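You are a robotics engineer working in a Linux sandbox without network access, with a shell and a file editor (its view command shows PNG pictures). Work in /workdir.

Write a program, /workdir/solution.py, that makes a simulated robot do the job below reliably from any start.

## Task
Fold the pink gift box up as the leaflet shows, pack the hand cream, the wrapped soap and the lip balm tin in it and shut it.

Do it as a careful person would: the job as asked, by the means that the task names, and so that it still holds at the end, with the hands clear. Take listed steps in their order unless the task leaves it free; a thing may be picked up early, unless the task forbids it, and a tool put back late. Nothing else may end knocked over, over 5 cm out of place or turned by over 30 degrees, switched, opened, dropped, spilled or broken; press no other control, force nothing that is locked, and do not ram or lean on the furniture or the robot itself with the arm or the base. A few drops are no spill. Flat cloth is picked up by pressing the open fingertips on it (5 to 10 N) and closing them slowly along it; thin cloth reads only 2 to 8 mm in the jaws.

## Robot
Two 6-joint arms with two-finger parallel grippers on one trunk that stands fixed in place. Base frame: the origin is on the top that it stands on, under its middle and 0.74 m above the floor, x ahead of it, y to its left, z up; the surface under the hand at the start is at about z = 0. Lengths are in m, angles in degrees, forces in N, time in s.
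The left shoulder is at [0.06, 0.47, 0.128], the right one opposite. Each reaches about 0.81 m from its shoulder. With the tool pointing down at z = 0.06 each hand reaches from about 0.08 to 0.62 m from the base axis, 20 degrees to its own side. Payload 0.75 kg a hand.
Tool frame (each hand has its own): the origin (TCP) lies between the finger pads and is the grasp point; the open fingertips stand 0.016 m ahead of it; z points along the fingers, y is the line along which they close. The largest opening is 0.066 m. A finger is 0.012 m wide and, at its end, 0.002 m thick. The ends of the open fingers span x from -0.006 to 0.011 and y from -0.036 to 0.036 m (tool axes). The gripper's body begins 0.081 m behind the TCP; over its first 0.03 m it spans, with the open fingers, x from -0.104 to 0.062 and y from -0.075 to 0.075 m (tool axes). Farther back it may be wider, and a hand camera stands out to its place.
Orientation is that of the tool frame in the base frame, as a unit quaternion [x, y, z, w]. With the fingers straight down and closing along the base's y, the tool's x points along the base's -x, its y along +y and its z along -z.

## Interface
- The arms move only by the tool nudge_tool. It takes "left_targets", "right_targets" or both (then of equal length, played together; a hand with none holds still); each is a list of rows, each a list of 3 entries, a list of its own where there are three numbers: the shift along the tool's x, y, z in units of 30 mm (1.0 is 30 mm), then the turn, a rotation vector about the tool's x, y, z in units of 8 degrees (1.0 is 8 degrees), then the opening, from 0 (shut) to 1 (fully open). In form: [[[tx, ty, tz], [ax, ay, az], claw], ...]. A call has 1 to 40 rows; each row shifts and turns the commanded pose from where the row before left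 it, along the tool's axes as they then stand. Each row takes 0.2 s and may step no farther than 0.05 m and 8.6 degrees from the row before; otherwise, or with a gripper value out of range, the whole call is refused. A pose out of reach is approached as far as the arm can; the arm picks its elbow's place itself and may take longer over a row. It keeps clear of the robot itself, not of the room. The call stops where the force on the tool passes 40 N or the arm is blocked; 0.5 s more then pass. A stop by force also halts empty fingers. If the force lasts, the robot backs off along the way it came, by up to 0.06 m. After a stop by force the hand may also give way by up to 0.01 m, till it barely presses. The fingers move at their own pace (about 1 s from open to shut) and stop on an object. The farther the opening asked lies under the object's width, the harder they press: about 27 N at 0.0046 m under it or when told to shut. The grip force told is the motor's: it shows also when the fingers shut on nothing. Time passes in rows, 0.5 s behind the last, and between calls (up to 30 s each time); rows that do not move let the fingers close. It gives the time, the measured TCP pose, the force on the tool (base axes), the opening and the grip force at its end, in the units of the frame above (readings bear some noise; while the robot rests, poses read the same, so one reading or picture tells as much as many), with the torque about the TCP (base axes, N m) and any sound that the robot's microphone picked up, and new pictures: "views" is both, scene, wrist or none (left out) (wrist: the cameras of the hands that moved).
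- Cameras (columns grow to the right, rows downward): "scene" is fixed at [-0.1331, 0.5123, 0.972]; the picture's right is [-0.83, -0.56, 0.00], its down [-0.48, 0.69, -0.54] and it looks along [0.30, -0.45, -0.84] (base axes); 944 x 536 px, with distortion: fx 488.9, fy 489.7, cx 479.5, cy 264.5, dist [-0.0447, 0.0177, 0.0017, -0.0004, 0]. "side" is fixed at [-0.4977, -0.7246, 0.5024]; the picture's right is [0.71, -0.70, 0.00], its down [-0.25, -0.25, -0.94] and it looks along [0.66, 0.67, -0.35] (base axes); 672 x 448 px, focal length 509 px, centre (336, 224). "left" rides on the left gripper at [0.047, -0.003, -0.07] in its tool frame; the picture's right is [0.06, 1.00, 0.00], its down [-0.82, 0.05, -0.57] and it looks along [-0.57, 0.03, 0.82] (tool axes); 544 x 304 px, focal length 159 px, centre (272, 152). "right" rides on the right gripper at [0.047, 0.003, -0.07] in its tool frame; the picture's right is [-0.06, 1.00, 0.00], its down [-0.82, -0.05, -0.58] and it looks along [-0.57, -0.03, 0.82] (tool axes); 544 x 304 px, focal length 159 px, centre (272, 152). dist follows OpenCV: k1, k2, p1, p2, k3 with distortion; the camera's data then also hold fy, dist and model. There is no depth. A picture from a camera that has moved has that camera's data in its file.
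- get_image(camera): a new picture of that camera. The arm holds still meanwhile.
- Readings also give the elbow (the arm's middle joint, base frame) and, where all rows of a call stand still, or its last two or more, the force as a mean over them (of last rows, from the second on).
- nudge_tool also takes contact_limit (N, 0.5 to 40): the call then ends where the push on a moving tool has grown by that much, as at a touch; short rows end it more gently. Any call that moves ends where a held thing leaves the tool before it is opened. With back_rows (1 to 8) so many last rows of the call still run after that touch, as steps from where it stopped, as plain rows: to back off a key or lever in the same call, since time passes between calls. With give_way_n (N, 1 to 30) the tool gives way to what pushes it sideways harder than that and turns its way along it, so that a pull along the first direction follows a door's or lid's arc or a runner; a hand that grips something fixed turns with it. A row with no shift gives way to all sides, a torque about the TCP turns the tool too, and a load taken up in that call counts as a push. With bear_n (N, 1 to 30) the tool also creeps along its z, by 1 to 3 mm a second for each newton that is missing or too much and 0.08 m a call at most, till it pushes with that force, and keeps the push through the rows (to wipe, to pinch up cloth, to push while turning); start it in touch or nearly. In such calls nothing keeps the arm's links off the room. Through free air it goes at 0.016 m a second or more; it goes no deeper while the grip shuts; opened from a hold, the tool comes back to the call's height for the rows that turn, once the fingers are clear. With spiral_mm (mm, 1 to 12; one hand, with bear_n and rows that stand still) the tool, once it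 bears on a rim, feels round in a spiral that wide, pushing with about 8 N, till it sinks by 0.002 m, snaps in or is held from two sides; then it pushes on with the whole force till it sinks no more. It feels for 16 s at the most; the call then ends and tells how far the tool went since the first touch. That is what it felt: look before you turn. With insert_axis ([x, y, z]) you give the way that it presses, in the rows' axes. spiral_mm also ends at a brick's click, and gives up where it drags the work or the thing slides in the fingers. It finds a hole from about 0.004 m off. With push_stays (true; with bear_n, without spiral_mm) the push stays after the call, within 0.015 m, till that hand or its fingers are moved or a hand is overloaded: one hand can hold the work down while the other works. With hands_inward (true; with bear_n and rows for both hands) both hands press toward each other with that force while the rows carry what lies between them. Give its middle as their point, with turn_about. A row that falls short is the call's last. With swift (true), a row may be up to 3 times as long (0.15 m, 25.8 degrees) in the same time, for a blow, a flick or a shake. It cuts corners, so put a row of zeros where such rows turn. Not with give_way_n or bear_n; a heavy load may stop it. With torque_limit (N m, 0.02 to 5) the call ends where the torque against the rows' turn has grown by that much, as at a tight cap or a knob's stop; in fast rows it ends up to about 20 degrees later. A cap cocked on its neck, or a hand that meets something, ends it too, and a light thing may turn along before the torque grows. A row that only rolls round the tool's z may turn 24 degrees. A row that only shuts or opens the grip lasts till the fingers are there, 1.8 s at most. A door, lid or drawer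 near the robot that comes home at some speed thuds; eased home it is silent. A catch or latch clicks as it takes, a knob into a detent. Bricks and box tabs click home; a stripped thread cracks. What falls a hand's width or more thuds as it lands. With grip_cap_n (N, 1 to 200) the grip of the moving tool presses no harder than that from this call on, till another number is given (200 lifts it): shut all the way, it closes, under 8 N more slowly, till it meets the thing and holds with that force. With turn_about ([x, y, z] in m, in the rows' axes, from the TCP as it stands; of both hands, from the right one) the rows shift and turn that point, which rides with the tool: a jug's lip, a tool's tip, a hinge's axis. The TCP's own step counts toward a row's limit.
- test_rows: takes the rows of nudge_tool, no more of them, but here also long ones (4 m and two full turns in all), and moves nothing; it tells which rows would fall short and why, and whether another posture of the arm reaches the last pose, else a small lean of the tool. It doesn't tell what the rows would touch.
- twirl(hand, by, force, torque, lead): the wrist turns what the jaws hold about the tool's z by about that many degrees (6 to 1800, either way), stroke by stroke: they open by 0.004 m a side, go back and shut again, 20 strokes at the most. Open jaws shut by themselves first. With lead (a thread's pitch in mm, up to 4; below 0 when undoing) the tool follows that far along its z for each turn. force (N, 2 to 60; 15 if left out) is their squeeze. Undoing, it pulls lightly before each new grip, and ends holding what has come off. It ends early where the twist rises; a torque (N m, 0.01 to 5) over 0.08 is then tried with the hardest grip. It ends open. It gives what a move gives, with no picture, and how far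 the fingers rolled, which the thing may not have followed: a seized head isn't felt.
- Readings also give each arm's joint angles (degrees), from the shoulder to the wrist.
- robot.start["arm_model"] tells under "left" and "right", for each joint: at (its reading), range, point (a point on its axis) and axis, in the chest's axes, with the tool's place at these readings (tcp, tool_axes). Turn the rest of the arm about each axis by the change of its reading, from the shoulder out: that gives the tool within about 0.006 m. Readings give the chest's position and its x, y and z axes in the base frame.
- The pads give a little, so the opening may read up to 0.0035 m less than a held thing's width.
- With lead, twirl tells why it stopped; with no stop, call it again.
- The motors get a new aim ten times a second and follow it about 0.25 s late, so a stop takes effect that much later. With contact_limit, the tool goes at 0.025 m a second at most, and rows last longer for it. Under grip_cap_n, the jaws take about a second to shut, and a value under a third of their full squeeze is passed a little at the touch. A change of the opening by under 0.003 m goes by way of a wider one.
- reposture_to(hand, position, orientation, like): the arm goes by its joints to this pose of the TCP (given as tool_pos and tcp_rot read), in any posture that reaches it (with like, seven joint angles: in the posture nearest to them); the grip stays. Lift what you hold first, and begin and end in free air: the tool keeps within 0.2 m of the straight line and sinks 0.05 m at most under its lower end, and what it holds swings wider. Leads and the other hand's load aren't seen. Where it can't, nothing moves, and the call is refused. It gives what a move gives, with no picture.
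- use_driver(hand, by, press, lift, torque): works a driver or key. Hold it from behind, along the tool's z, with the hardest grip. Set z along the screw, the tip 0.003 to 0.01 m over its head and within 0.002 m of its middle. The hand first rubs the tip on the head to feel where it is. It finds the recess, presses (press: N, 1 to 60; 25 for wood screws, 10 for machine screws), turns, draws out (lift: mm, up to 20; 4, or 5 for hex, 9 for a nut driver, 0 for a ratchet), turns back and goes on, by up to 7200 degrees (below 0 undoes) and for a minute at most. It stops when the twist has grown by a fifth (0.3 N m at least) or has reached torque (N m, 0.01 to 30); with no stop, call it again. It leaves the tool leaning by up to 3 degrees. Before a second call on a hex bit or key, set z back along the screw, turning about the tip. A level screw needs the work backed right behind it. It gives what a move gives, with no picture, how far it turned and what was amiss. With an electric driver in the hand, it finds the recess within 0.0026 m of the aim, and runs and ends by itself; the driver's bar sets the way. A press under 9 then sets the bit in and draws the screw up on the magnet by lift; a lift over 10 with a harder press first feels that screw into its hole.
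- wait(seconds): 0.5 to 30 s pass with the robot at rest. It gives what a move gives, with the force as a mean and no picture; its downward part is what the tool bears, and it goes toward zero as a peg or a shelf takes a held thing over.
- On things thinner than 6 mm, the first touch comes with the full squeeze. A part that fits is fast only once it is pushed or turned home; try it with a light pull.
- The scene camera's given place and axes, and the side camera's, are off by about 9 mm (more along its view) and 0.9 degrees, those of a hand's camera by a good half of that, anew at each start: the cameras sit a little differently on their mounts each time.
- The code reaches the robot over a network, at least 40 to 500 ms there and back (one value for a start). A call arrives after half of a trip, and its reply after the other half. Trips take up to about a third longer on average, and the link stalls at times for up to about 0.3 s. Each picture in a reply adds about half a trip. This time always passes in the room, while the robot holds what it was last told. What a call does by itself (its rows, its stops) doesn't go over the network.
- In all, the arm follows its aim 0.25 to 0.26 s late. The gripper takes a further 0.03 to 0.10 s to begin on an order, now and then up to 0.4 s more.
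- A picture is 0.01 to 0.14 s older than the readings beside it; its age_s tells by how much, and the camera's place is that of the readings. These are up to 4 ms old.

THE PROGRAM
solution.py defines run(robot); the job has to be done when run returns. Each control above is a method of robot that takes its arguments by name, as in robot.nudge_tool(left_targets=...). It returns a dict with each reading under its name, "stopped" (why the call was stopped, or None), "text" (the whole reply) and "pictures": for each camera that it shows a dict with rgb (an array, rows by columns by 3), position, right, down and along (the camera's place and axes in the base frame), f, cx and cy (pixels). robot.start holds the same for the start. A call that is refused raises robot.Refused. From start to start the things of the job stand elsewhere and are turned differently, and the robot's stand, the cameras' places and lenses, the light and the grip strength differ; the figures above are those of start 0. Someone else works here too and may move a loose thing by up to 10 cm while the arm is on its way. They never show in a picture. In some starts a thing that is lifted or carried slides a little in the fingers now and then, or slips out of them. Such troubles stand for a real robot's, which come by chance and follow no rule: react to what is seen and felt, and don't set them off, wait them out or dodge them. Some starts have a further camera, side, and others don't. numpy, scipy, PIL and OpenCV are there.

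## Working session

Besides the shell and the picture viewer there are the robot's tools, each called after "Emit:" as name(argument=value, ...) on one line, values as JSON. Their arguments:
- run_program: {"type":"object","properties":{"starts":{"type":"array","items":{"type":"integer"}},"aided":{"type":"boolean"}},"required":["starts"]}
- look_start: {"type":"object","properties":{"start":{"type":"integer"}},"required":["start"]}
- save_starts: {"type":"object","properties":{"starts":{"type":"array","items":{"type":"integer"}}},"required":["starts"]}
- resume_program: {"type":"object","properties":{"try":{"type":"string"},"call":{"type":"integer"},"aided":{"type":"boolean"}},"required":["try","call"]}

Start 0 reads:
time: 0.0
left_tool_pos: [0.4009, 0.4378, 0.2364]
left_tcp_rot: [0.001, 1.0, 0.0, -0.005]
left_wrist_force: [0.2, -0.5, 0.7]
left_ft_torque: [-0.01, -0.02, 0.04]
left_grip_width: 0.0662
left_finger_force: 0.0
left_joint angles: [5.3, -2.8, 0.0, 91.7, 0.1, 91.8, 5.2]
left_elbow: [0.1037, 0.4658, 0.4305]
right_tool_pos: [0.3959, -0.4699, 0.2048]
right_tcp_rot: [-0.002, 1.0, -0.001, -0.004]
right_wrist_force: [-0.6, 0.1, 0.1]
right_ft_torque: [0.02, 0.0, -0.02]
right_grip_width: 0.0657
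right_finger_force: 0.0
right_joint angles: [0.1, -3.9, 0.0, 99.1, -0.1, 85.4, -0.2]
right_elbow: [0.0978, -0.4711, 0.4314]
chest position: [0.0001, -0.0001, 0.128]
chest axes: [[1.0, 0.0, 0.0], [0.0, 1.0, 0.0], [0.0, 0.0, 1.0]]
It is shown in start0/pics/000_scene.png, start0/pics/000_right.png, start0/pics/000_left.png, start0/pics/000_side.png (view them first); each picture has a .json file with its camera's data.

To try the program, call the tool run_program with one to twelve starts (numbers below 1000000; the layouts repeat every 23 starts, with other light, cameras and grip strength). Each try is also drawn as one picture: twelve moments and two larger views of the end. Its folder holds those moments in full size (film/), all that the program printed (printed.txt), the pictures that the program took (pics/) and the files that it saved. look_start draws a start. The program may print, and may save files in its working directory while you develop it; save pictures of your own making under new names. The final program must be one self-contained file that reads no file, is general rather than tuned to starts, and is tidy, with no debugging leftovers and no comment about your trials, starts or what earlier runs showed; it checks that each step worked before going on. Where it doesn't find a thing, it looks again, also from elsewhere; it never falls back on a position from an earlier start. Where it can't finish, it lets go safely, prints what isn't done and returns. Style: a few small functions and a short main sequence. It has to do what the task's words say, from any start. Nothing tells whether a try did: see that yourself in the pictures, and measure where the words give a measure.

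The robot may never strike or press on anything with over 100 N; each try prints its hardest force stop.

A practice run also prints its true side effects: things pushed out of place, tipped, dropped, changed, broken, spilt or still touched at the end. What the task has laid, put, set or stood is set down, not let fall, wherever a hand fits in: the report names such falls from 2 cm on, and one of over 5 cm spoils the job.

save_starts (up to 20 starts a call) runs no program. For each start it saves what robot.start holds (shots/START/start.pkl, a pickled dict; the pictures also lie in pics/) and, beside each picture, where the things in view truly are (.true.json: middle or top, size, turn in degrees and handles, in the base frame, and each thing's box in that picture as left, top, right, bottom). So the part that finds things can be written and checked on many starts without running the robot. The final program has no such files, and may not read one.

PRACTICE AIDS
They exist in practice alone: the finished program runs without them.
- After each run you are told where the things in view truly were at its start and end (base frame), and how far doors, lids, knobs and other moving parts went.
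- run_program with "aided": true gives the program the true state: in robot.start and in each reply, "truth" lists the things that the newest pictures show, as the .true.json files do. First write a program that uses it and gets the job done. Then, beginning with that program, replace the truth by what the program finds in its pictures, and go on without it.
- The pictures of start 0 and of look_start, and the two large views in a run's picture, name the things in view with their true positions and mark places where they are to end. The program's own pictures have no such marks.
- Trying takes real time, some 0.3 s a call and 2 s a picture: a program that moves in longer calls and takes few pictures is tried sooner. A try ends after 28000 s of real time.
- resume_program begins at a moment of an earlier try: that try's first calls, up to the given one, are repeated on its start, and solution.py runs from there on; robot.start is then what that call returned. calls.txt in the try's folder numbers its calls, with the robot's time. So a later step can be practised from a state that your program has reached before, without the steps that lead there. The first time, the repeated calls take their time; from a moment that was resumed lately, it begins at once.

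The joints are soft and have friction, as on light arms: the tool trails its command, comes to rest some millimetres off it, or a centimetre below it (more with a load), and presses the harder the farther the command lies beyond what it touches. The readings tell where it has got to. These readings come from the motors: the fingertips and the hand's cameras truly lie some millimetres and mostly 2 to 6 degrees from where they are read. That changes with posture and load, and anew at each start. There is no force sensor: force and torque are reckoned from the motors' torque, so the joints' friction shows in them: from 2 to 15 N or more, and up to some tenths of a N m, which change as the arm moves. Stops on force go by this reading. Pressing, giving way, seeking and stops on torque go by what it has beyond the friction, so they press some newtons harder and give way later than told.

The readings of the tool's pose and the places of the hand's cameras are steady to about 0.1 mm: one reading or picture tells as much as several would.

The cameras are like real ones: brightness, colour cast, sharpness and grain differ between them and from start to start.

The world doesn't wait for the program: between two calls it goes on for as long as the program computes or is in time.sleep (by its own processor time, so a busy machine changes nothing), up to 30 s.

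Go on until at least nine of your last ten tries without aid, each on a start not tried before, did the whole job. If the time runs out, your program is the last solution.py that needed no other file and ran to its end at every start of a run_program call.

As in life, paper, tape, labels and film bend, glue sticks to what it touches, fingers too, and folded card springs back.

```bash
cd /workdir; ls -laR . | head -50; cat start0/pics/*.json; nproc; free -g
```

```text
.:
total 16
drwxr-xr-x  4 agent agent 4096 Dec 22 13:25 .
drwxr-xr-x 22 root  root  4096 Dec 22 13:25 ..
drwxr-xr-x  2 agent agent 4096 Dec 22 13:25 pics
drwxr-xr-x  3 agent agent 4096 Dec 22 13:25 start0

./pics:
total 8
drwxr-xr-x 2 agent agent 4096 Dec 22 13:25 .
drwxr-xr-x 4 agent agent 4096 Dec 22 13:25 ..

./start0:
total 12
drwxr-xr-x 3 agent agent 4096 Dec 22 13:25 .
drwxr-xr-x 4 agent agent 4096 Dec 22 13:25 ..
drwxr-xr-x 2 agent agent 4096 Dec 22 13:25 pics

./start0/pics:
total 1472
drwxr-xr-x 2 agent agent   4096 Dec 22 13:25 .
drwxr-xr-x 3 agent agent   4096 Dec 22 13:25 ..
-rw-r--r-- 1 agent agent    198 Jan  1  1970 000_left.json
-rw-r--r-- 1 agent agent 193529 Jan  1  1970 000_left.png
-rw-r--r-- 1 agent agent    200 Jan  1  1970 000_right.json
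-rw-r--r-- 1 agent agent 207398 Jan  1  1970 000_right.png
-rw-r--r-- 1 agent agent    277 Jan  1  1970 000_scene.json
-rw-r--r-- 1 agent agent 669548 Jan  1  1970 000_scene.png
-rw-r--r-- 1 agent agent    199 Jan  1  1970 000_side.json
-rw-r--r-- 1 agent agent 405481 Jan  1  1970 000_side.png
{"position": [0.3543, 0.4348, 0.3072], "right": [-0.0586, 0.9983, 0.0016], "down": [0.8228, 0.0474, 0.5663], "along": [0.5653, 0.0345, -0.8241], "f": 159.3, "cx": 272.0, "cy": 152.0, "age_s": 0.122}{"position": [0.3488, -0.4671, 0.275], "right": [0.0552, 0.9985, -0.0016], "down": [0.8217, -0.0446, 0.5683], "along": [0.5673, -0.0328, -0.8228], "f": 159.3, "cx": 272.0, "cy": 152.0, "age_s": 0.107}{"position": [-0.1331, 0.5123, 0.972], "right": [-0.8253, -0.5647, 0.0], "down": [-0.4755, 0.6949, -0.5394], "along": [0.3046, -0.4452, -0.842], "f": 488.9, "cx": 479.5, "cy": 264.5, "fy": 489.7, "dist": [-0.0447, 0.0177, 0.0017, -0.0004, 0], "model": "radial", "age_s": 0.104}{"position": [-0.4977, -0.7246, 0.5024], "right": [0.7117, -0.7025, 0.0], "down": [-0.2453, -0.2485, -0.937], "along": [0.6583, 0.6669, -0.3492], "f": 509.4, "cx": 336.0, "cy": 224.0, "age_s": 0.115}2
               total        used        free      shared  buff/cache   available
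Mem:               3           0           3           0           0           3
Swap:              0           0           0
```

View /workdir/start0/pics/000_scene.png

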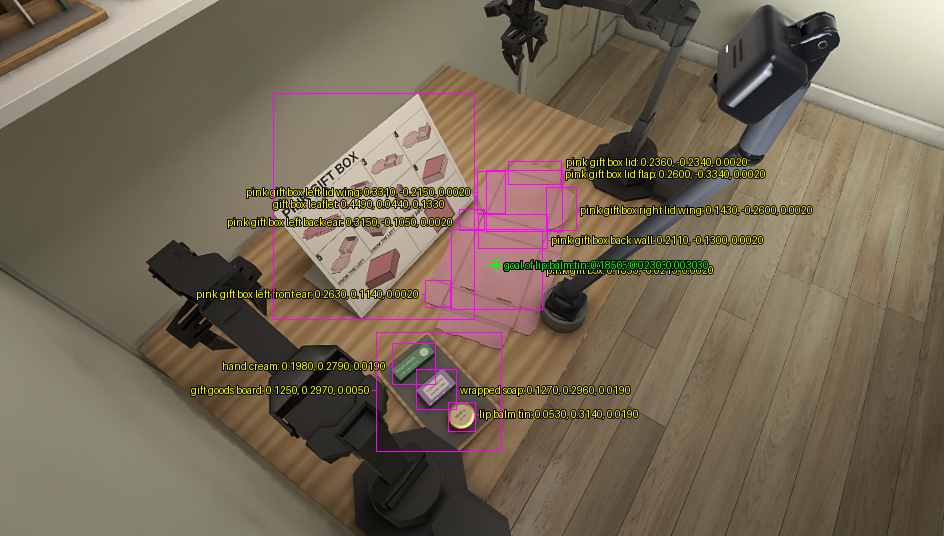

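View /workdir/start0/pics/000_right.png

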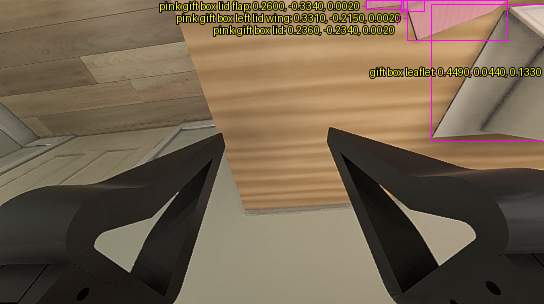

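View /workdir/start0/pics/000_left.png

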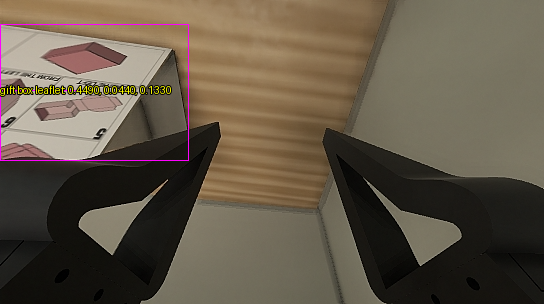

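View /workdir/start0/pics/000_side.png

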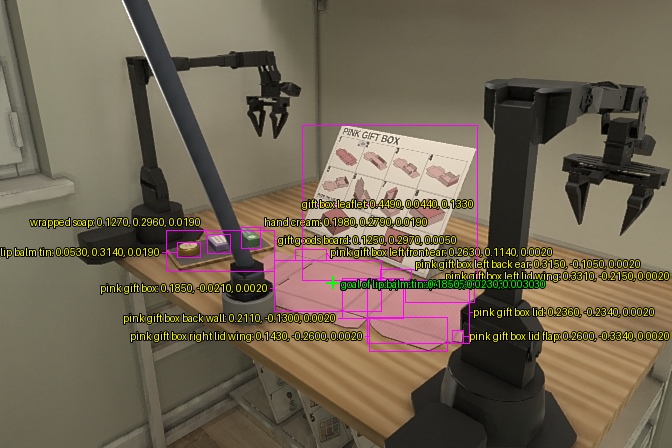

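Emit:
save_starts(starts=[0,1,2,3,4,5,6,7,8,9,10,11])

```text
shots/0: start.pkl, pics/000_scene.true.json, pics/000_right.true.json, pics/000_left.true.json, pics/000_side.true.json
shots/1: start.pkl, pics/000_scene.true.json, pics/000_right.true.json, pics/000_left.true.json, pics/000_side.true.json
shots/2: start.pkl, pics/000_scene.true.json, pics/000_right.true.json, pics/000_left.true.json, pics/000_side.true.json
shots/3: start.pkl, pics/000_scene.true.json, pics/000_right.true.json, pics/000_left.true.json, pics/000_side.true.json
shots/4: start.pkl, pics/000_scene.true.json, pics/000_right.true.json, pics/000_left.true.json, pics/000_side.true.json
shots/5: start.pkl, pics/000_scene.true.json, pics/000_right.true.json, pics/000_left.true.json, pics/000_side.true.json
shots/6: start.pkl, pics/000_scene.true.json, pics/000_right.true.json, pics/000_left.true.json, pics/000_side.true.json
shots/7: start.pkl, pics/000_scene.true.json, pics/000_right.true.json, pics/000_left.true.json, pics/000_side.true.json
shots/8: start.pkl, pics/000_scene.true.json, pics/000_right.true.json, pics/000_left.true.json, pics/000_side.true.json
shots/9: start.pkl, pics/000_scene.true.json, pics/000_right.true.json, pics/000_left.true.json, pics/000_side.true.json
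shots/10: start.pkl, pics/000_scene.true.json, pics/000_right.true.json, pics/000_left.true.json, pics/000_side.true.json
shots/11: start.pkl, pics/000_scene.true.json, pics/000_right.true.json, pics/000_left.true.json, pics/000_side.true.json
```

```bash
cd /workdir; ls -R shots/0; cat shots/0/pics/000_scene.true.json; python3 -c "
import pickle
d=pickle.load(open('shots/0/start.pkl','rb'))
for k,v in d.items():
    if k!='pictures': print(k, v)
for k,v in d['pictures'].items(): print(k,{a:(b if a!='rgb' else b.shape) for a,b in v.items()})
"; python3 -c "import mujoco"; pip list 2>/dev/null
```

```text
shots/0:
pics
start.pkl

shots/0/pics:
000_left.json
000_left.png
000_left.true.json
000_right.json
000_right.png
000_right.true.json
000_scene.json
000_scene.png
000_scene.true.json
000_side.json
000_side.png
000_side.true.json
{"time_s": 0.0, "things": [{"name": "pink gift box", "centre": [0.185, -0.021, 0.002], "size": [0.163, 0.173, 0.003], "yaw": -166.0, "tilt": 0, "foot_top_z": [0.0, 0.003], "box": [451, 229, 542, 309]}, {"name": "hand cream", "centre": [0.198, 0.279, 0.019], "size": [0.09, 0.03, 0.02], "yaw": -104.0, "tilt": 0, "foot_top_z": [0.009, 0.029], "box": [392, 343, 435, 384]}, {"name": "pink gift box inside", "top": [0.185, -0.023, 0.003], "size": [0.136, 0.136], "yaw": -166.0}, {"name": "wrapped soap", "centre": [0.127, 0.296, 0.019], "size": [0.07, 0.044, 0.019], "yaw": -104.0, "tilt": 0, "foot_top_z": [0.009, 0.028], "box": [416, 369, 456, 409]}, {"name": "lip balm tin", "centre": [0.053, 0.314, 0.019], "size": [0.053, 0.053, 0.019], "yaw": -104.0, "tilt": 0, "foot_top_z": [0.009, 0.028], "box": [448, 402, 475, 431]}, {"name": "pink gift box lid flap", "centre": [0.26, -0.334, 0.002], "handles": [[0.264, -0.347, 0.002]], "moves": "turns", "axis": [-0.97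, -0.23, 0.0], "pivot": [0.255, -0.313, 0.002], "now": 0.0, "shut_open": [90.0, 0.0], "box": [508, 161, 561, 184]}, {"name": "pink gift box left lid wing", "centre": [0.331, -0.215, 0.002], "handles": [[0.349, -0.223, 0.002]], "moves": "turns", "axis": [0.23, -0.97, 0.0], "pivot": [0.311, -0.216, 0.002], "now": 0.0, "shut_open": [90.0, 0.0], "box": [477, 171, 505, 213]}, {"name": "pink gift box lid", "centre": [0.236, -0.234, 0.002], "moves": "turns", "axis": [-0.97, -0.23, 0.0], "pivot": [0.217, -0.155, 0.002], "now": 0.0, "shut_open": [90.0, 0.0], "box": [486, 170, 562, 231]}, {"name": "gift goods board", "centre": [0.125, 0.297, 0.005], "size": [0.14, 0.236, 0.009], "yaw": -104.0, "tilt": 0, "foot_top_z": [0.0, 0.009], "box": [376, 332, 501, 451]}, {"name": "pink gift box right lid wing", "centre": [0.143, -0.26, 0.002], "handles": [[0.131, -0.275, 0.002]], "moves": "turns", "axis": [-0.23, 0.97, 0.0], "pivot": [0.162, -0.252, 0.002], "now": 0.0, "shut_open": [90.0, 0.0], "box": [546, 187, 576, 230]}, {"name": "pink gift box left front ear", "centre": [0.263, 0.114, 0.002], "handles": [[0.247, 0.133, 0.002]], "moves": "turns", "axis": [0.97, 0.23, 0.0], "pivot": [0.27, 0.085, 0.002], "now": -0.0, "shut_open": [90.0, 0.0], "box": [425, 280, 450, 307]}, {"name": "gift box leaflet", "centre": [0.449, 0.044, 0.133], "size": [0.42, 0.193, 0.265], "yaw": -92.0, "tilt": 0, "foot_top_z": [0.0, 0.265], "box": [273, 93, 474, 319]}, {"name": "pink gift box left back ear", "centre": [0.315, -0.105, 0.002], "handles": [[0.31, -0.128, 0.002]], "moves": "turns", "axis": [-0.97, -0.23, 0.0], "pivot": [0.309, -0.077, 0.002], "now": 0.0, "shut_open": [90.0, 0.0], "box": [459, 209, 484, 230]}, {"name": "pink gift box back wall", "centre": [0.211, -0.13, 0.002], "moves": "turns", "axis":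 [-0.97, -0.23, 0.0], "pivot": [0.205, -0.105, 0.002], "now": -0.0, "shut_open": [90.0, 0.0], "box": [478, 214, 547, 248]}]}stopped None
text time: 0.0
left_tool_pos: [0.4009, 0.4378, 0.2364]
left_tcp_rot: [0.001, 1.0, 0.0, -0.005]
left_wrist_force: [0.2, -0.5, 0.7]
left_ft_torque: [-0.01, -0.02, 0.04]
left_grip_width: 0.0662
left_finger_force: 0.0
left_joint angles: [5.3, -2.8, 0.0, 91.7, 0.1, 91.8, 5.2]
left_elbow: [0.1037, 0.4658, 0.4305]
right_tool_pos: [0.3959, -0.4699, 0.2048]
right_tcp_rot: [-0.002, 1.0, -0.001, -0.004]
right_wrist_force: [-0.6, 0.1, 0.1]
right_ft_torque: [0.02, 0.0, -0.02]
right_grip_width: 0.0657
right_finger_force: 0.0
right_joint angles: [0.1, -3.9, 0.0, 99.1, -0.1, 85.4, -0.2]
right_elbow: [0.0978, -0.4711, 0.4314]
chest position: [0.0001, -0.0001, 0.128]
chest axes: [[1.0, 0.0, 0.0], [0.0, 1.0, 0.0], [0.0, 0.0, 1.0]]
time 0.0
left_tool_pos [0.4009, 0.4378, 0.2364]
left_tcp_rot [0.001, 1.0, 0.0, -0.005]
left_wrist_force [0.2, -0.5, 0.7]
left_ft_torque [-0.01, -0.02, 0.04]
left_grip_width 0.0662
left_finger_force 0.0
left_joint angles [5.3, -2.8, 0.0, 91.7, 0.1, 91.8, 5.2]
left_elbow [0.1037, 0.4658, 0.4305]
right_tool_pos [0.3959, -0.4699, 0.2048]
right_tcp_rot [-0.002, 1.0, -0.001, -0.004]
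right_wrist_force [-0.6, 0.1, 0.1]
right_ft_torque [0.02, 0.0, -0.02]
right_grip_width 0.0657
right_finger_force 0.0
right_joint angles [0.1, -3.9, 0.0, 99.1, -0.1, 85.4, -0.2]
right_elbow [0.0978, -0.4711, 0.4314]
chest position [0.0001, -0.0001, 0.128]
chest axes [[1.0, 0.0, 0.0], [0.0, 1.0, 0.0], [0.0, 0.0, 1.0]]
arm_model {'left': {'at': [5.34, -2.83, 0.0, 91.74, 0.07, 91.75, 5.22], 'range': [[-175.0, 175.0], [-104.0, 70.0], [0.0, 0.0], [2.0, 178.0], [-175.0, 175.0], [-105.0, 126.0], [-175.0, 175.0]], 'point': [[0.06, 0.47, -0.048], [0.06, 0.47, 0.0], [0.06, 0.47, 0.0], [0.1045, 0.4658, 0.3026], [0.3036, 0.4472, 0.3064], [0.4031, 0.4379, 0.3083], [0.4019, 0.4379, 0.2036]], 'axis': [[0.0, 0.0, -1.0], [0.093, 0.9957, 0.0], [0.0, 0.0, 0.0], [0.093, 0.9957, 0.0], [-0.9955, 0.093, -0.019], [0.093, 0.9957, -0.0012], [0.0116, 0.0001, 0.9999]], 'slides': [False, False, False, False, False, False, False], 'tcp': [0.4009, 0.4379, 0.1086], 'tool_axes': [[-0.9999, 0.0014, 0.0108], [0.0013, 1.0, -0.0002], [-0.0108, -0.0001, -0.9999]]}, 'right': {'at': [0.09, -3.93, 0.0, 99.07, -0.13, 85.39, -0.19], 'range': [[-175.0, 175.0], [-104.0, 70.0], [0.0, 0.0], [2.0, 178.0], [-175.0, 175.0], [-105.0, 126.0], [-175.0, 175.0]], 'point': [[0.06, -0.47, -0.048], [0.06, -0.47, 0.0], [0.06, -0.47, 0.0], [0.0989, -0.4699, 0.3034], [0.298, -0.4696, 0.2855], [0.3976, -0.4695, 0.2765], [0.3967, -0.4697, 0.1718]], 'axis': [[0.0, 0.0, 1.0], [-0.0016, 1.0, 0.0], [0.0, 0.0, 0.0], [-0.0016, 1.0, 0.0], [0.996, 0.0016, -0.0896], [-0.0018, 1.0, -0.0022], [-0.0093, -0.0022, -1.0]], 'slides': [False, False, False, False, False, False, False], 'tcp': [0.3959, -0.4699, 0.0768], 'tool_axes': [[-1.0, -0.0043, 0.0085], [-0.0043, 1.0, -0.0022], [-0.0085, -0.0022, -1.0]]}}
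scene {'position': array([-0.1331,  0.5123,  0.972 ]), 'right': array([-0.8253, -0.5647,  0.    ]), 'down': array([-0.4755,  0.6949, -0.5394]), 'along': array([ 0.3046, -0.4452, -0.842 ]), 'f': 488.9, 'cx': 479.5, 'cy': 264.5, 'fy': 489.7, 'dist': array([-0.0447,  0.0177,  0.0017, -0.0004,  0.    ]), 'model': 'radial', 'age_s': 0.104, 'rgb': (536, 944, 3)}
right {'position': array([ 0.3488, -0.4671,  0.275 ]), 'right': array([ 0.0552,  0.9985, -0.0016]), 'down': array([ 0.8217, -0.0446,  0.5683]), 'along': array([ 0.5673, -0.0328, -0.8228]), 'f': 159.3, 'cx': 272.0, 'cy': 152.0, 'age_s': 0.107, 'rgb': (304, 544, 3)}
left {'position': array([0.3543, 0.4348, 0.3072]), 'right': array([-0.0586,  0.9983,  0.0016]), 'down': array([0.8228, 0.0474, 0.5663]), 'along': array([ 0.5653,  0.0345, -0.8241]), 'f': 159.3, 'cx': 272.0, 'cy': 152.0, 'age_s': 0.122, 'rgb': (304, 544, 3)}
side {'position': array([-0.4977, -0.7246,  0.5024]), 'right': array([ 0.7117, -0.7025,  0.    ]), 'down': array([-0.2453, -0.2485, -0.937 ]), 'along': array([ 0.6583,  0.6669, -0.3492]), 'f': 509.4, 'cx': 336.0, 'cy': 224.0, 'age_s': 0.115, 'rgb': (448, 672, 3)}
```

Emit:
save_starts(starts=[12,13,14,15,16,17,18,19,20,21,22])

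```text
shots/12: start.pkl, pics/000_scene.true.json, pics/000_right.true.json, pics/000_left.true.json, pics/000_side.true.json
shots/13: start.pkl, pics/000_scene.true.json, pics/000_right.true.json, pics/000_left.true.json, pics/000_side.true.json
shots/14: start.pkl, pics/000_scene.true.json, pics/000_right.true.json, pics/000_left.true.json, pics/000_side.true.json
shots/15: start.pkl, pics/000_scene.true.json, pics/000_right.true.json, pics/000_left.true.json, pics/000_side.true.json
shots/16: start.pkl, pics/000_scene.true.json, pics/000_right.true.json, pics/000_left.true.json, pics/000_side.true.json
shots/17: start.pkl, pics/000_scene.true.json, pics/000_right.true.json, pics/000_left.true.json, pics/000_side.true.json
shots/18: start.pkl, pics/000_scene.true.json, pics/000_right.true.json, pics/000_left.true.json, pics/000_side.true.json
shots/19: start.pkl, pics/000_scene.true.json, pics/000_right.true.json, pics/000_left.true.json, pics/000_side.true.json
shots/20: start.pkl, pics/000_scene.true.json, pics/000_right.true.json, pics/000_left.true.json, pics/000_side.true.json
shots/21: start.pkl, pics/000_scene.true.json, pics/000_right.true.json, pics/000_left.true.json, pics/000_side.true.json
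shots/22: start.pkl, pics/000_scene.true.json, pics/000_right.true.json, pics/000_left.true.json, pics/000_side.true.json
```

View /workdir/shots/0/pics/000_scene.png

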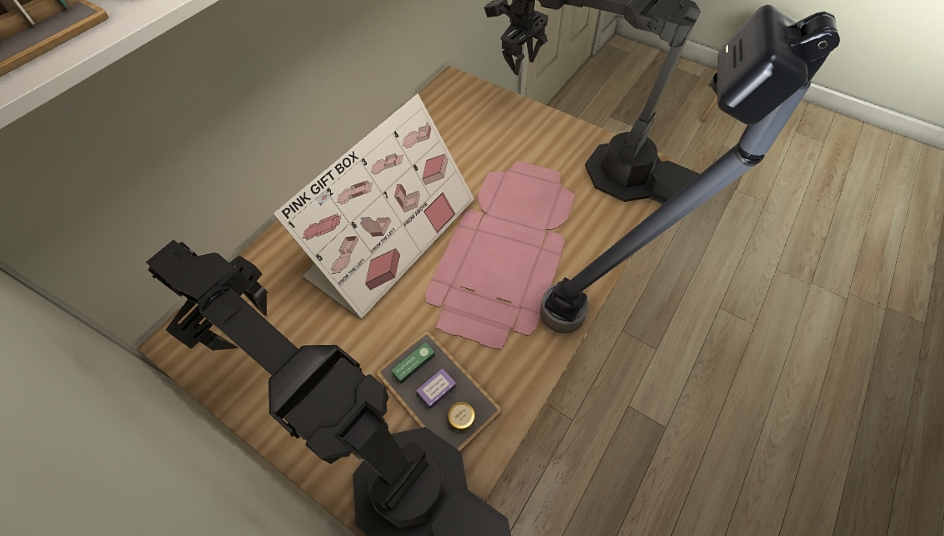

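```bash
cd /workdir; cat > lst.py <<'E'
import json,pickle
for s in range(23):
    T={}
    import glob
    for f in glob.glob(f'shots/{s}/pics/*.true.json'):
        for t in json.load(open(f))['things']: T[t['name']]=t
    d=pickle.load(open(f'shots/{s}/start.pkl','rb'))
    g=lambda n:(T[n]['centre'][:2],T[n]['yaw']) if n in T else None
    print(s,'box',g('pink gift box'),T['pink gift box']['size'],'in',T['pink gift box inside']['size'],'board',g('gift goods board'),'leaf',g('gift box leaflet'), list(d['pictures']))
    print('    ',g('hand cream'),T['hand cream']['size'],g('wrapped soap'),T['wrapped soap']['size'],g('lip balm tin'),T['lip balm tin']['size'], d['pictures']['scene']['position'])
    print('    ',[n for n in T if not n.startswith('pink')])
E
python3 lst.py; python3 -c "
import cv2,numpy as np
for k in range(2):
    ims=[cv2.imread(f'shots/{s}/pics/000_scene.png')[40:500,200:720] for s in range(12*k,min(23,12*k+12))]
    while len(ims)<12: ims.append(ims[0]*0)
    cv2.imwrite(f'm{k}.png',np.vstack([np.hstack(ims[i*4:i*4+4]) for i in range(3)]))
"; python3 -V; python3 -c "import scipy,cv2,numpy;print(scipy.__version__,cv2.__version__,numpy.__version__)"; python3 -c "import matplotlib"; which gcc g++ cc
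```

```text
0 box ([0.185, -0.021], -166.0) [0.163, 0.173, 0.003] in [0.136, 0.136] board ([0.125, 0.297], -104.0) leaf ([0.449, 0.044], -92.0) ['scene', 'right', 'left', 'side']
     ([0.198, 0.279], -104.0) [0.09, 0.03, 0.02] ([0.127, 0.296], -104.0) [0.07, 0.044, 0.019] ([0.053, 0.314], -104.0) [0.053, 0.053, 0.019] [-0.1331  0.5123  0.972 ]
     ['hand cream', 'wrapped soap', 'lip balm tin', 'gift goods board', 'gift box leaflet']
1 box ([0.185, -0.102], 170.0) [0.163, 0.173, 0.003] in [0.136, 0.136] board ([0.144, 0.27], -99.0) leaf None ['scene', 'right', 'left', 'side']
     ([0.218, 0.258], -99.0) [0.09, 0.03, 0.02] ([0.146, 0.27], -99.0) [0.07, 0.044, 0.019] ([0.071, 0.282], -99.0) [0.053, 0.053, 0.019] [-0.4459 -0.5457  0.7561]
     ['hand cream', 'wrapped soap', 'lip balm tin', 'gift goods board']
2 box ([0.166, -0.035], -179.0) [0.163, 0.173, 0.003] in [0.136, 0.136] board ([0.156, 0.275], -75.0) leaf ([0.447, 0.015], -96.0) ['scene', 'right', 'left', 'side']
     ([0.228, 0.295], -75.0) [0.09, 0.03, 0.02] ([0.158, 0.275], -75.0) [0.07, 0.044, 0.019] ([0.085, 0.255], -75.0) [0.053, 0.053, 0.019] [-0.6181 -0.7872  0.9395]
     ['hand cream', 'wrapped soap', 'lip balm tin', 'gift goods board', 'gift box leaflet']
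3 box ([0.22, -0.022], 173.0) [0.163, 0.173, 0.003] in [0.136, 0.136] board ([0.183, 0.275], -84.0) leaf None ['scene', 'right', 'left', 'side']
     ([0.258, 0.283], -84.0) [0.09, 0.03, 0.02] ([0.185, 0.275], -84.0) [0.07, 0.044, 0.019] ([0.11, 0.268], -84.0) [0.053, 0.053, 0.019] [-0.3932  0.4402  0.8268]
     ['hand cream', 'wrapped soap', 'lip balm tin', 'gift goods board']
4 box ([0.199, -0.032], -156.0) [0.163, 0.173, 0.003] in [0.136, 0.136] board ([0.17, 0.29], -111.0) leaf ([0.491, -0.083], -78.0) ['scene', 'right', 'left', 'side']
     ([0.24, 0.263], -111.0) [0.09, 0.03, 0.02] ([0.172, 0.289], -111.0) [0.07, 0.044, 0.019] ([0.101, 0.316], -111.0) [0.053, 0.053, 0.019] [-0.3633  0.4046  0.8671]
     ['hand cream', 'wrapped soap', 'lip balm tin', 'gift goods board', 'gift box leaflet']
5 box ([0.166, -0.078], -175.0) [0.163, 0.173, 0.003] in [0.136, 0.136] board ([0.158, 0.268], -99.0) leaf ([0.501, 0.029], -83.0) ['scene', 'right', 'left', 'side']
     ([0.233, 0.257], -99.0) [0.09, 0.03, 0.02] ([0.16, 0.268], -99.0) [0.07, 0.044, 0.019] ([0.085, 0.28], -99.0) [0.053, 0.053, 0.019] [-0.2439  0.5043  0.8968]
     ['hand cream', 'wrapped soap', 'lip balm tin', 'gift box leaflet', 'gift goods board']
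6 box ([0.18, -0.044], -178.0) [0.163, 0.173, 0.003] in [0.136, 0.136] board None leaf ([0.465, 0.039], -102.0) ['scene', 'right', 'left', 'side']
     ([0.237, 0.259], -102.0) [0.09, 0.03, 0.02] ([0.165, 0.274], -102.0) [0.07, 0.044, 0.019] ([0.091, 0.289], -102.0) [0.053, 0.053, 0.019] [-0.6642 -0.5041  1.0587]
     ['hand cream', 'wrapped soap', 'lip balm tin', 'gift box leaflet']
7 box ([0.199, -0.087], 152.0) [0.163, 0.173, 0.003] in [0.136, 0.136] board ([0.159, 0.279], -89.0) leaf ([0.503, 0.079], -94.0) ['scene', 'right', 'left', 'side']
     ([0.234, 0.28], -89.0) [0.09, 0.03, 0.02] ([0.161, 0.279], -89.0) [0.07, 0.044, 0.019] ([0.085, 0.278], -89.0) [0.053, 0.053, 0.019] [-0.2444 -0.5387  0.8334]
     ['hand cream', 'wrapped soap', 'lip balm tin', 'gift box leaflet', 'gift goods board']
8 box ([0.159, -0.063], -169.0) [0.163, 0.173, 0.003] in [0.136, 0.136] board ([0.159, 0.294], -74.0) leaf ([0.505, 0.035], -94.0) ['scene', 'right', 'left', 'side']
     ([0.231, 0.315], -74.0) [0.09, 0.03, 0.02] ([0.161, 0.295], -74.0) [0.07, 0.044, 0.019] ([0.088, 0.274], -74.0) [0.053, 0.053, 0.019] [-0.2101  0.3889  0.9268]
     ['hand cream', 'wrapped soap', 'lip balm tin', 'gift goods board', 'gift box leaflet']
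9 box ([0.186, -0.088], 176.0) [0.163, 0.173, 0.003] in [0.136, 0.136] board ([0.177, 0.292], -96.0) leaf ([0.449, -0.055], -94.0) ['scene', 'right', 'left', 'side']
     ([0.251, 0.284], -96.0) [0.09, 0.03, 0.02] ([0.179, 0.292], -96.0) [0.07, 0.044, 0.019] ([0.103, 0.301], -96.0) [0.053, 0.053, 0.019] [ 0.6124 -0.9705  0.8393]
     ['hand cream', 'wrapped soap', 'lip balm tin', 'gift box leaflet', 'gift goods board']
10 box ([0.172, -0.056], 168.0) [0.163, 0.173, 0.003] in [0.136, 0.136] board ([0.143, 0.286], -79.0) leaf ([0.474, -0.083], -76.0) ['scene', 'right', 'left', 'side']
     ([0.217, 0.3], -79.0) [0.09, 0.03, 0.02] ([0.145, 0.286], -79.0) [0.07, 0.044, 0.019] ([0.07, 0.272], -79.0) [0.053, 0.053, 0.019] [-0.2821  0.4269  0.8597]
     ['hand cream', 'wrapped soap', 'lip balm tin', 'gift goods board', 'gift box leaflet']
11 box ([0.218, -0.044], 31.0) [0.163, 0.173, 0.003] in [0.136, 0.136] board ([0.116, -0.285], 75.0) leaf None ['scene', 'right', 'left', 'side']
     ([0.043, -0.266], 75.0) [0.09, 0.03, 0.02] ([0.114, -0.284], 75.0) [0.07, 0.044, 0.019] ([0.187, -0.303], 75.0) [0.053, 0.053, 0.019] [0.5258 0.5148 0.8782]
     ['hand cream', 'wrapped soap', 'lip balm tin', 'gift goods board']
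12 box ([0.192, 0.053], -29.0) [0.163, 0.173, 0.003] in [0.136, 0.136] board ([0.166, -0.29], 79.0) leaf None ['scene', 'right', 'left', 'side']
     ([0.092, -0.276], 79.0) [0.09, 0.03, 0.02] ([0.164, -0.29], 79.0) [0.07, 0.044, 0.019] ([0.239, -0.304], 79.0) [0.053, 0.053, 0.019] [ 0.6738 -0.4625  0.8343]
     ['hand cream', 'wrapped soap', 'lip balm tin', 'gift goods board']
13 box ([0.189, -0.046], 149.0) [0.163, 0.173, 0.003] in [0.136, 0.136] board ([0.142, 0.283], -88.0) leaf None ['scene', 'right', 'left', 'side']
     ([0.217, 0.286], -88.0) [0.09, 0.03, 0.02] ([0.144, 0.283], -88.0) [0.07, 0.044, 0.019] ([0.068, 0.28], -88.0) [0.053, 0.053, 0.019] [-0.5273  0.5361  0.6493]
     ['hand cream', 'wrapped soap', 'lip balm tin', 'gift goods board']
14 box ([0.198, -0.108], -147.0) [0.163, 0.173, 0.003] in [0.136, 0.136] board ([0.138, 0.271], -102.0) leaf None ['scene', 'right', 'left', 'side']
     ([0.211, 0.255], -102.0) [0.09, 0.03, 0.02] ([0.14, 0.27], -102.0) [0.07, 0.044, 0.019] ([0.065, 0.287], -102.0) [0.053, 0.053, 0.019] [-0.2942 -0.6549  0.7908]
     ['hand cream', 'wrapped soap', 'lip balm tin', 'gift goods board', 'knurled nut']
15 box ([0.195, -0.005], 179.0) [0.163, 0.173, 0.003] in [0.136, 0.136] board ([0.131, 0.29], -70.0) leaf ([0.477, -0.098], -92.0) ['scene', 'right', 'left', 'side']
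     ([0.201, 0.315], -70.0) [0.09, 0.03, 0.02] ([0.133, 0.29], -70.0) [0.07, 0.044, 0.019] ([0.061, 0.265], -70.0) [0.053, 0.053, 0.019] [-0.4262 -0.6551  0.6941]
     ['hand cream', 'wrapped soap', 'lip balm tin', 'gift box leaflet', 'gift goods board']
16 box ([0.181, -0.027], -161.0) [0.163, 0.173, 0.003] in [0.136, 0.136] board ([0.171, 0.285], -104.0) leaf ([0.456, -0.056], -81.0) ['scene', 'right', 'left', 'side']
     ([0.244, 0.267], -104.0) [0.09, 0.03, 0.02] ([0.173, 0.284], -104.0) [0.07, 0.044, 0.019] ([0.099, 0.302], -104.0) [0.053, 0.053, 0.019] [-0.5476  0.5674  1.1381]
     ['hand cream', 'wrapped soap', 'lip balm tin', 'gift goods board', 'gift box leaflet']
17 box ([0.218, -0.023], -155.0) [0.163, 0.173, 0.003] in [0.136, 0.136] board ([0.166, 0.297], -90.0) leaf ([0.517, -0.016], -83.0) ['scene', 'right', 'left', 'side']
     ([0.241, 0.297], -90.0) [0.09, 0.03, 0.02] ([0.168, 0.297], -90.0) [0.07, 0.044, 0.019] ([0.092, 0.297], -90.0) [0.053, 0.053, 0.019] [-0.2049 -0.6313  0.7612]
     ['hand cream', 'wrapped soap', 'lip balm tin', 'gift box leaflet', 'gift goods board']
18 box ([0.157, 0.016], 12.0) [0.163, 0.173, 0.003] in [0.136, 0.136] board ([0.134, -0.292], 74.0) leaf None ['scene', 'right', 'left', 'side']
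     ([0.062, -0.272], 74.0) [0.09, 0.03, 0.02] ([0.132, -0.292], 74.0) [0.07, 0.044, 0.019] ([0.205, -0.313], 74.0) [0.053, 0.053, 0.019] [0.9338 1.4899 1.518 ]
     ['hand cream', 'wrapped soap', 'lip balm tin', 'gift goods board']
19 box ([0.234, -0.102], 178.0) [0.163, 0.173, 0.003] in [0.136, 0.136] board None leaf ([0.493, -0.079], -78.0) ['scene', 'right', 'left', 'side']
     ([0.241, 0.304], -83.0) [0.09, 0.03, 0.02] ([0.169, 0.295], -83.0) [0.07, 0.044, 0.019] ([0.094, 0.286], -83.0) [0.053, 0.053, 0.019] [-0.3971  0.4268  0.8062]
     ['hand cream', 'wrapped soap', 'lip balm tin', 'gift box leaflet']
20 box ([0.209, -0.103], -170.0) [0.163, 0.173, 0.003] in [0.136, 0.136] board None leaf ([0.441, -0.058], -85.0) ['scene', 'right', 'left', 'side']
     ([0.26, 0.316], -70.0) [0.09, 0.03, 0.02] ([0.191, 0.292], -70.0) [0.07, 0.044, 0.019] ([0.12, 0.266], -70.0) [0.053, 0.053, 0.019] [-0.4447  0.4869  0.6867]
     ['hand cream', 'wrapped soap', 'lip balm tin', 'gift box leaflet']
21 box ([0.199, -0.099], 173.0) [0.163, 0.173, 0.003] in [0.136, 0.136] board ([0.181, 0.289], -96.0) leaf ([0.499, -0.056], -82.0) ['scene', 'right', 'left', 'side']
     ([0.256, 0.282], -96.0) [0.09, 0.03, 0.02] ([0.183, 0.289], -96.0) [0.07, 0.044, 0.019] ([0.107, 0.297], -96.0) [0.053, 0.053, 0.019] [-0.61    0.5732  1.0052]
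     ['hand cream', 'wrapped soap', 'lip balm tin', 'gift goods board', 'gift box leaflet']
22 box ([0.209, -0.114], 148.0) [0.163, 0.173, 0.003] in [0.136, 0.136] board ([0.163, 0.257], -93.0) leaf ([0.514, 0.05], -86.0) ['scene', 'right', 'left', 'side']
     ([0.238, 0.253], -93.0) [0.09, 0.03, 0.02] ([0.165, 0.256], -93.0) [0.07, 0.044, 0.019] ([0.089, 0.261], -93.0) [0.053, 0.053, 0.019] [-0.3136 -0.6266  0.6533]
     ['hand cream', 'wrapped soap', 'lip balm tin', 'gift box leaflet', 'gift goods board']
Python 3.13.15
1.16.1 4.12.0 2.3.5Traceback (most recent call last):
  File "<string>", line 1, in <module>
    import matplotlib
ModuleNotFoundError: No module named 'matplotlib'
which: no gcc in (/usr/local/sbin:/usr/local/bin:/usr/sbin:/usr/bin:/sbin:/bin)
which: no g++ in (/usr/local/sbin:/usr/local/bin:/usr/sbin:/usr/bin:/sbin:/bin)
which: no cc in (/usr/local/sbin:/usr/local/bin:/usr/sbin:/usr/bin:/sbin:/bin)
```

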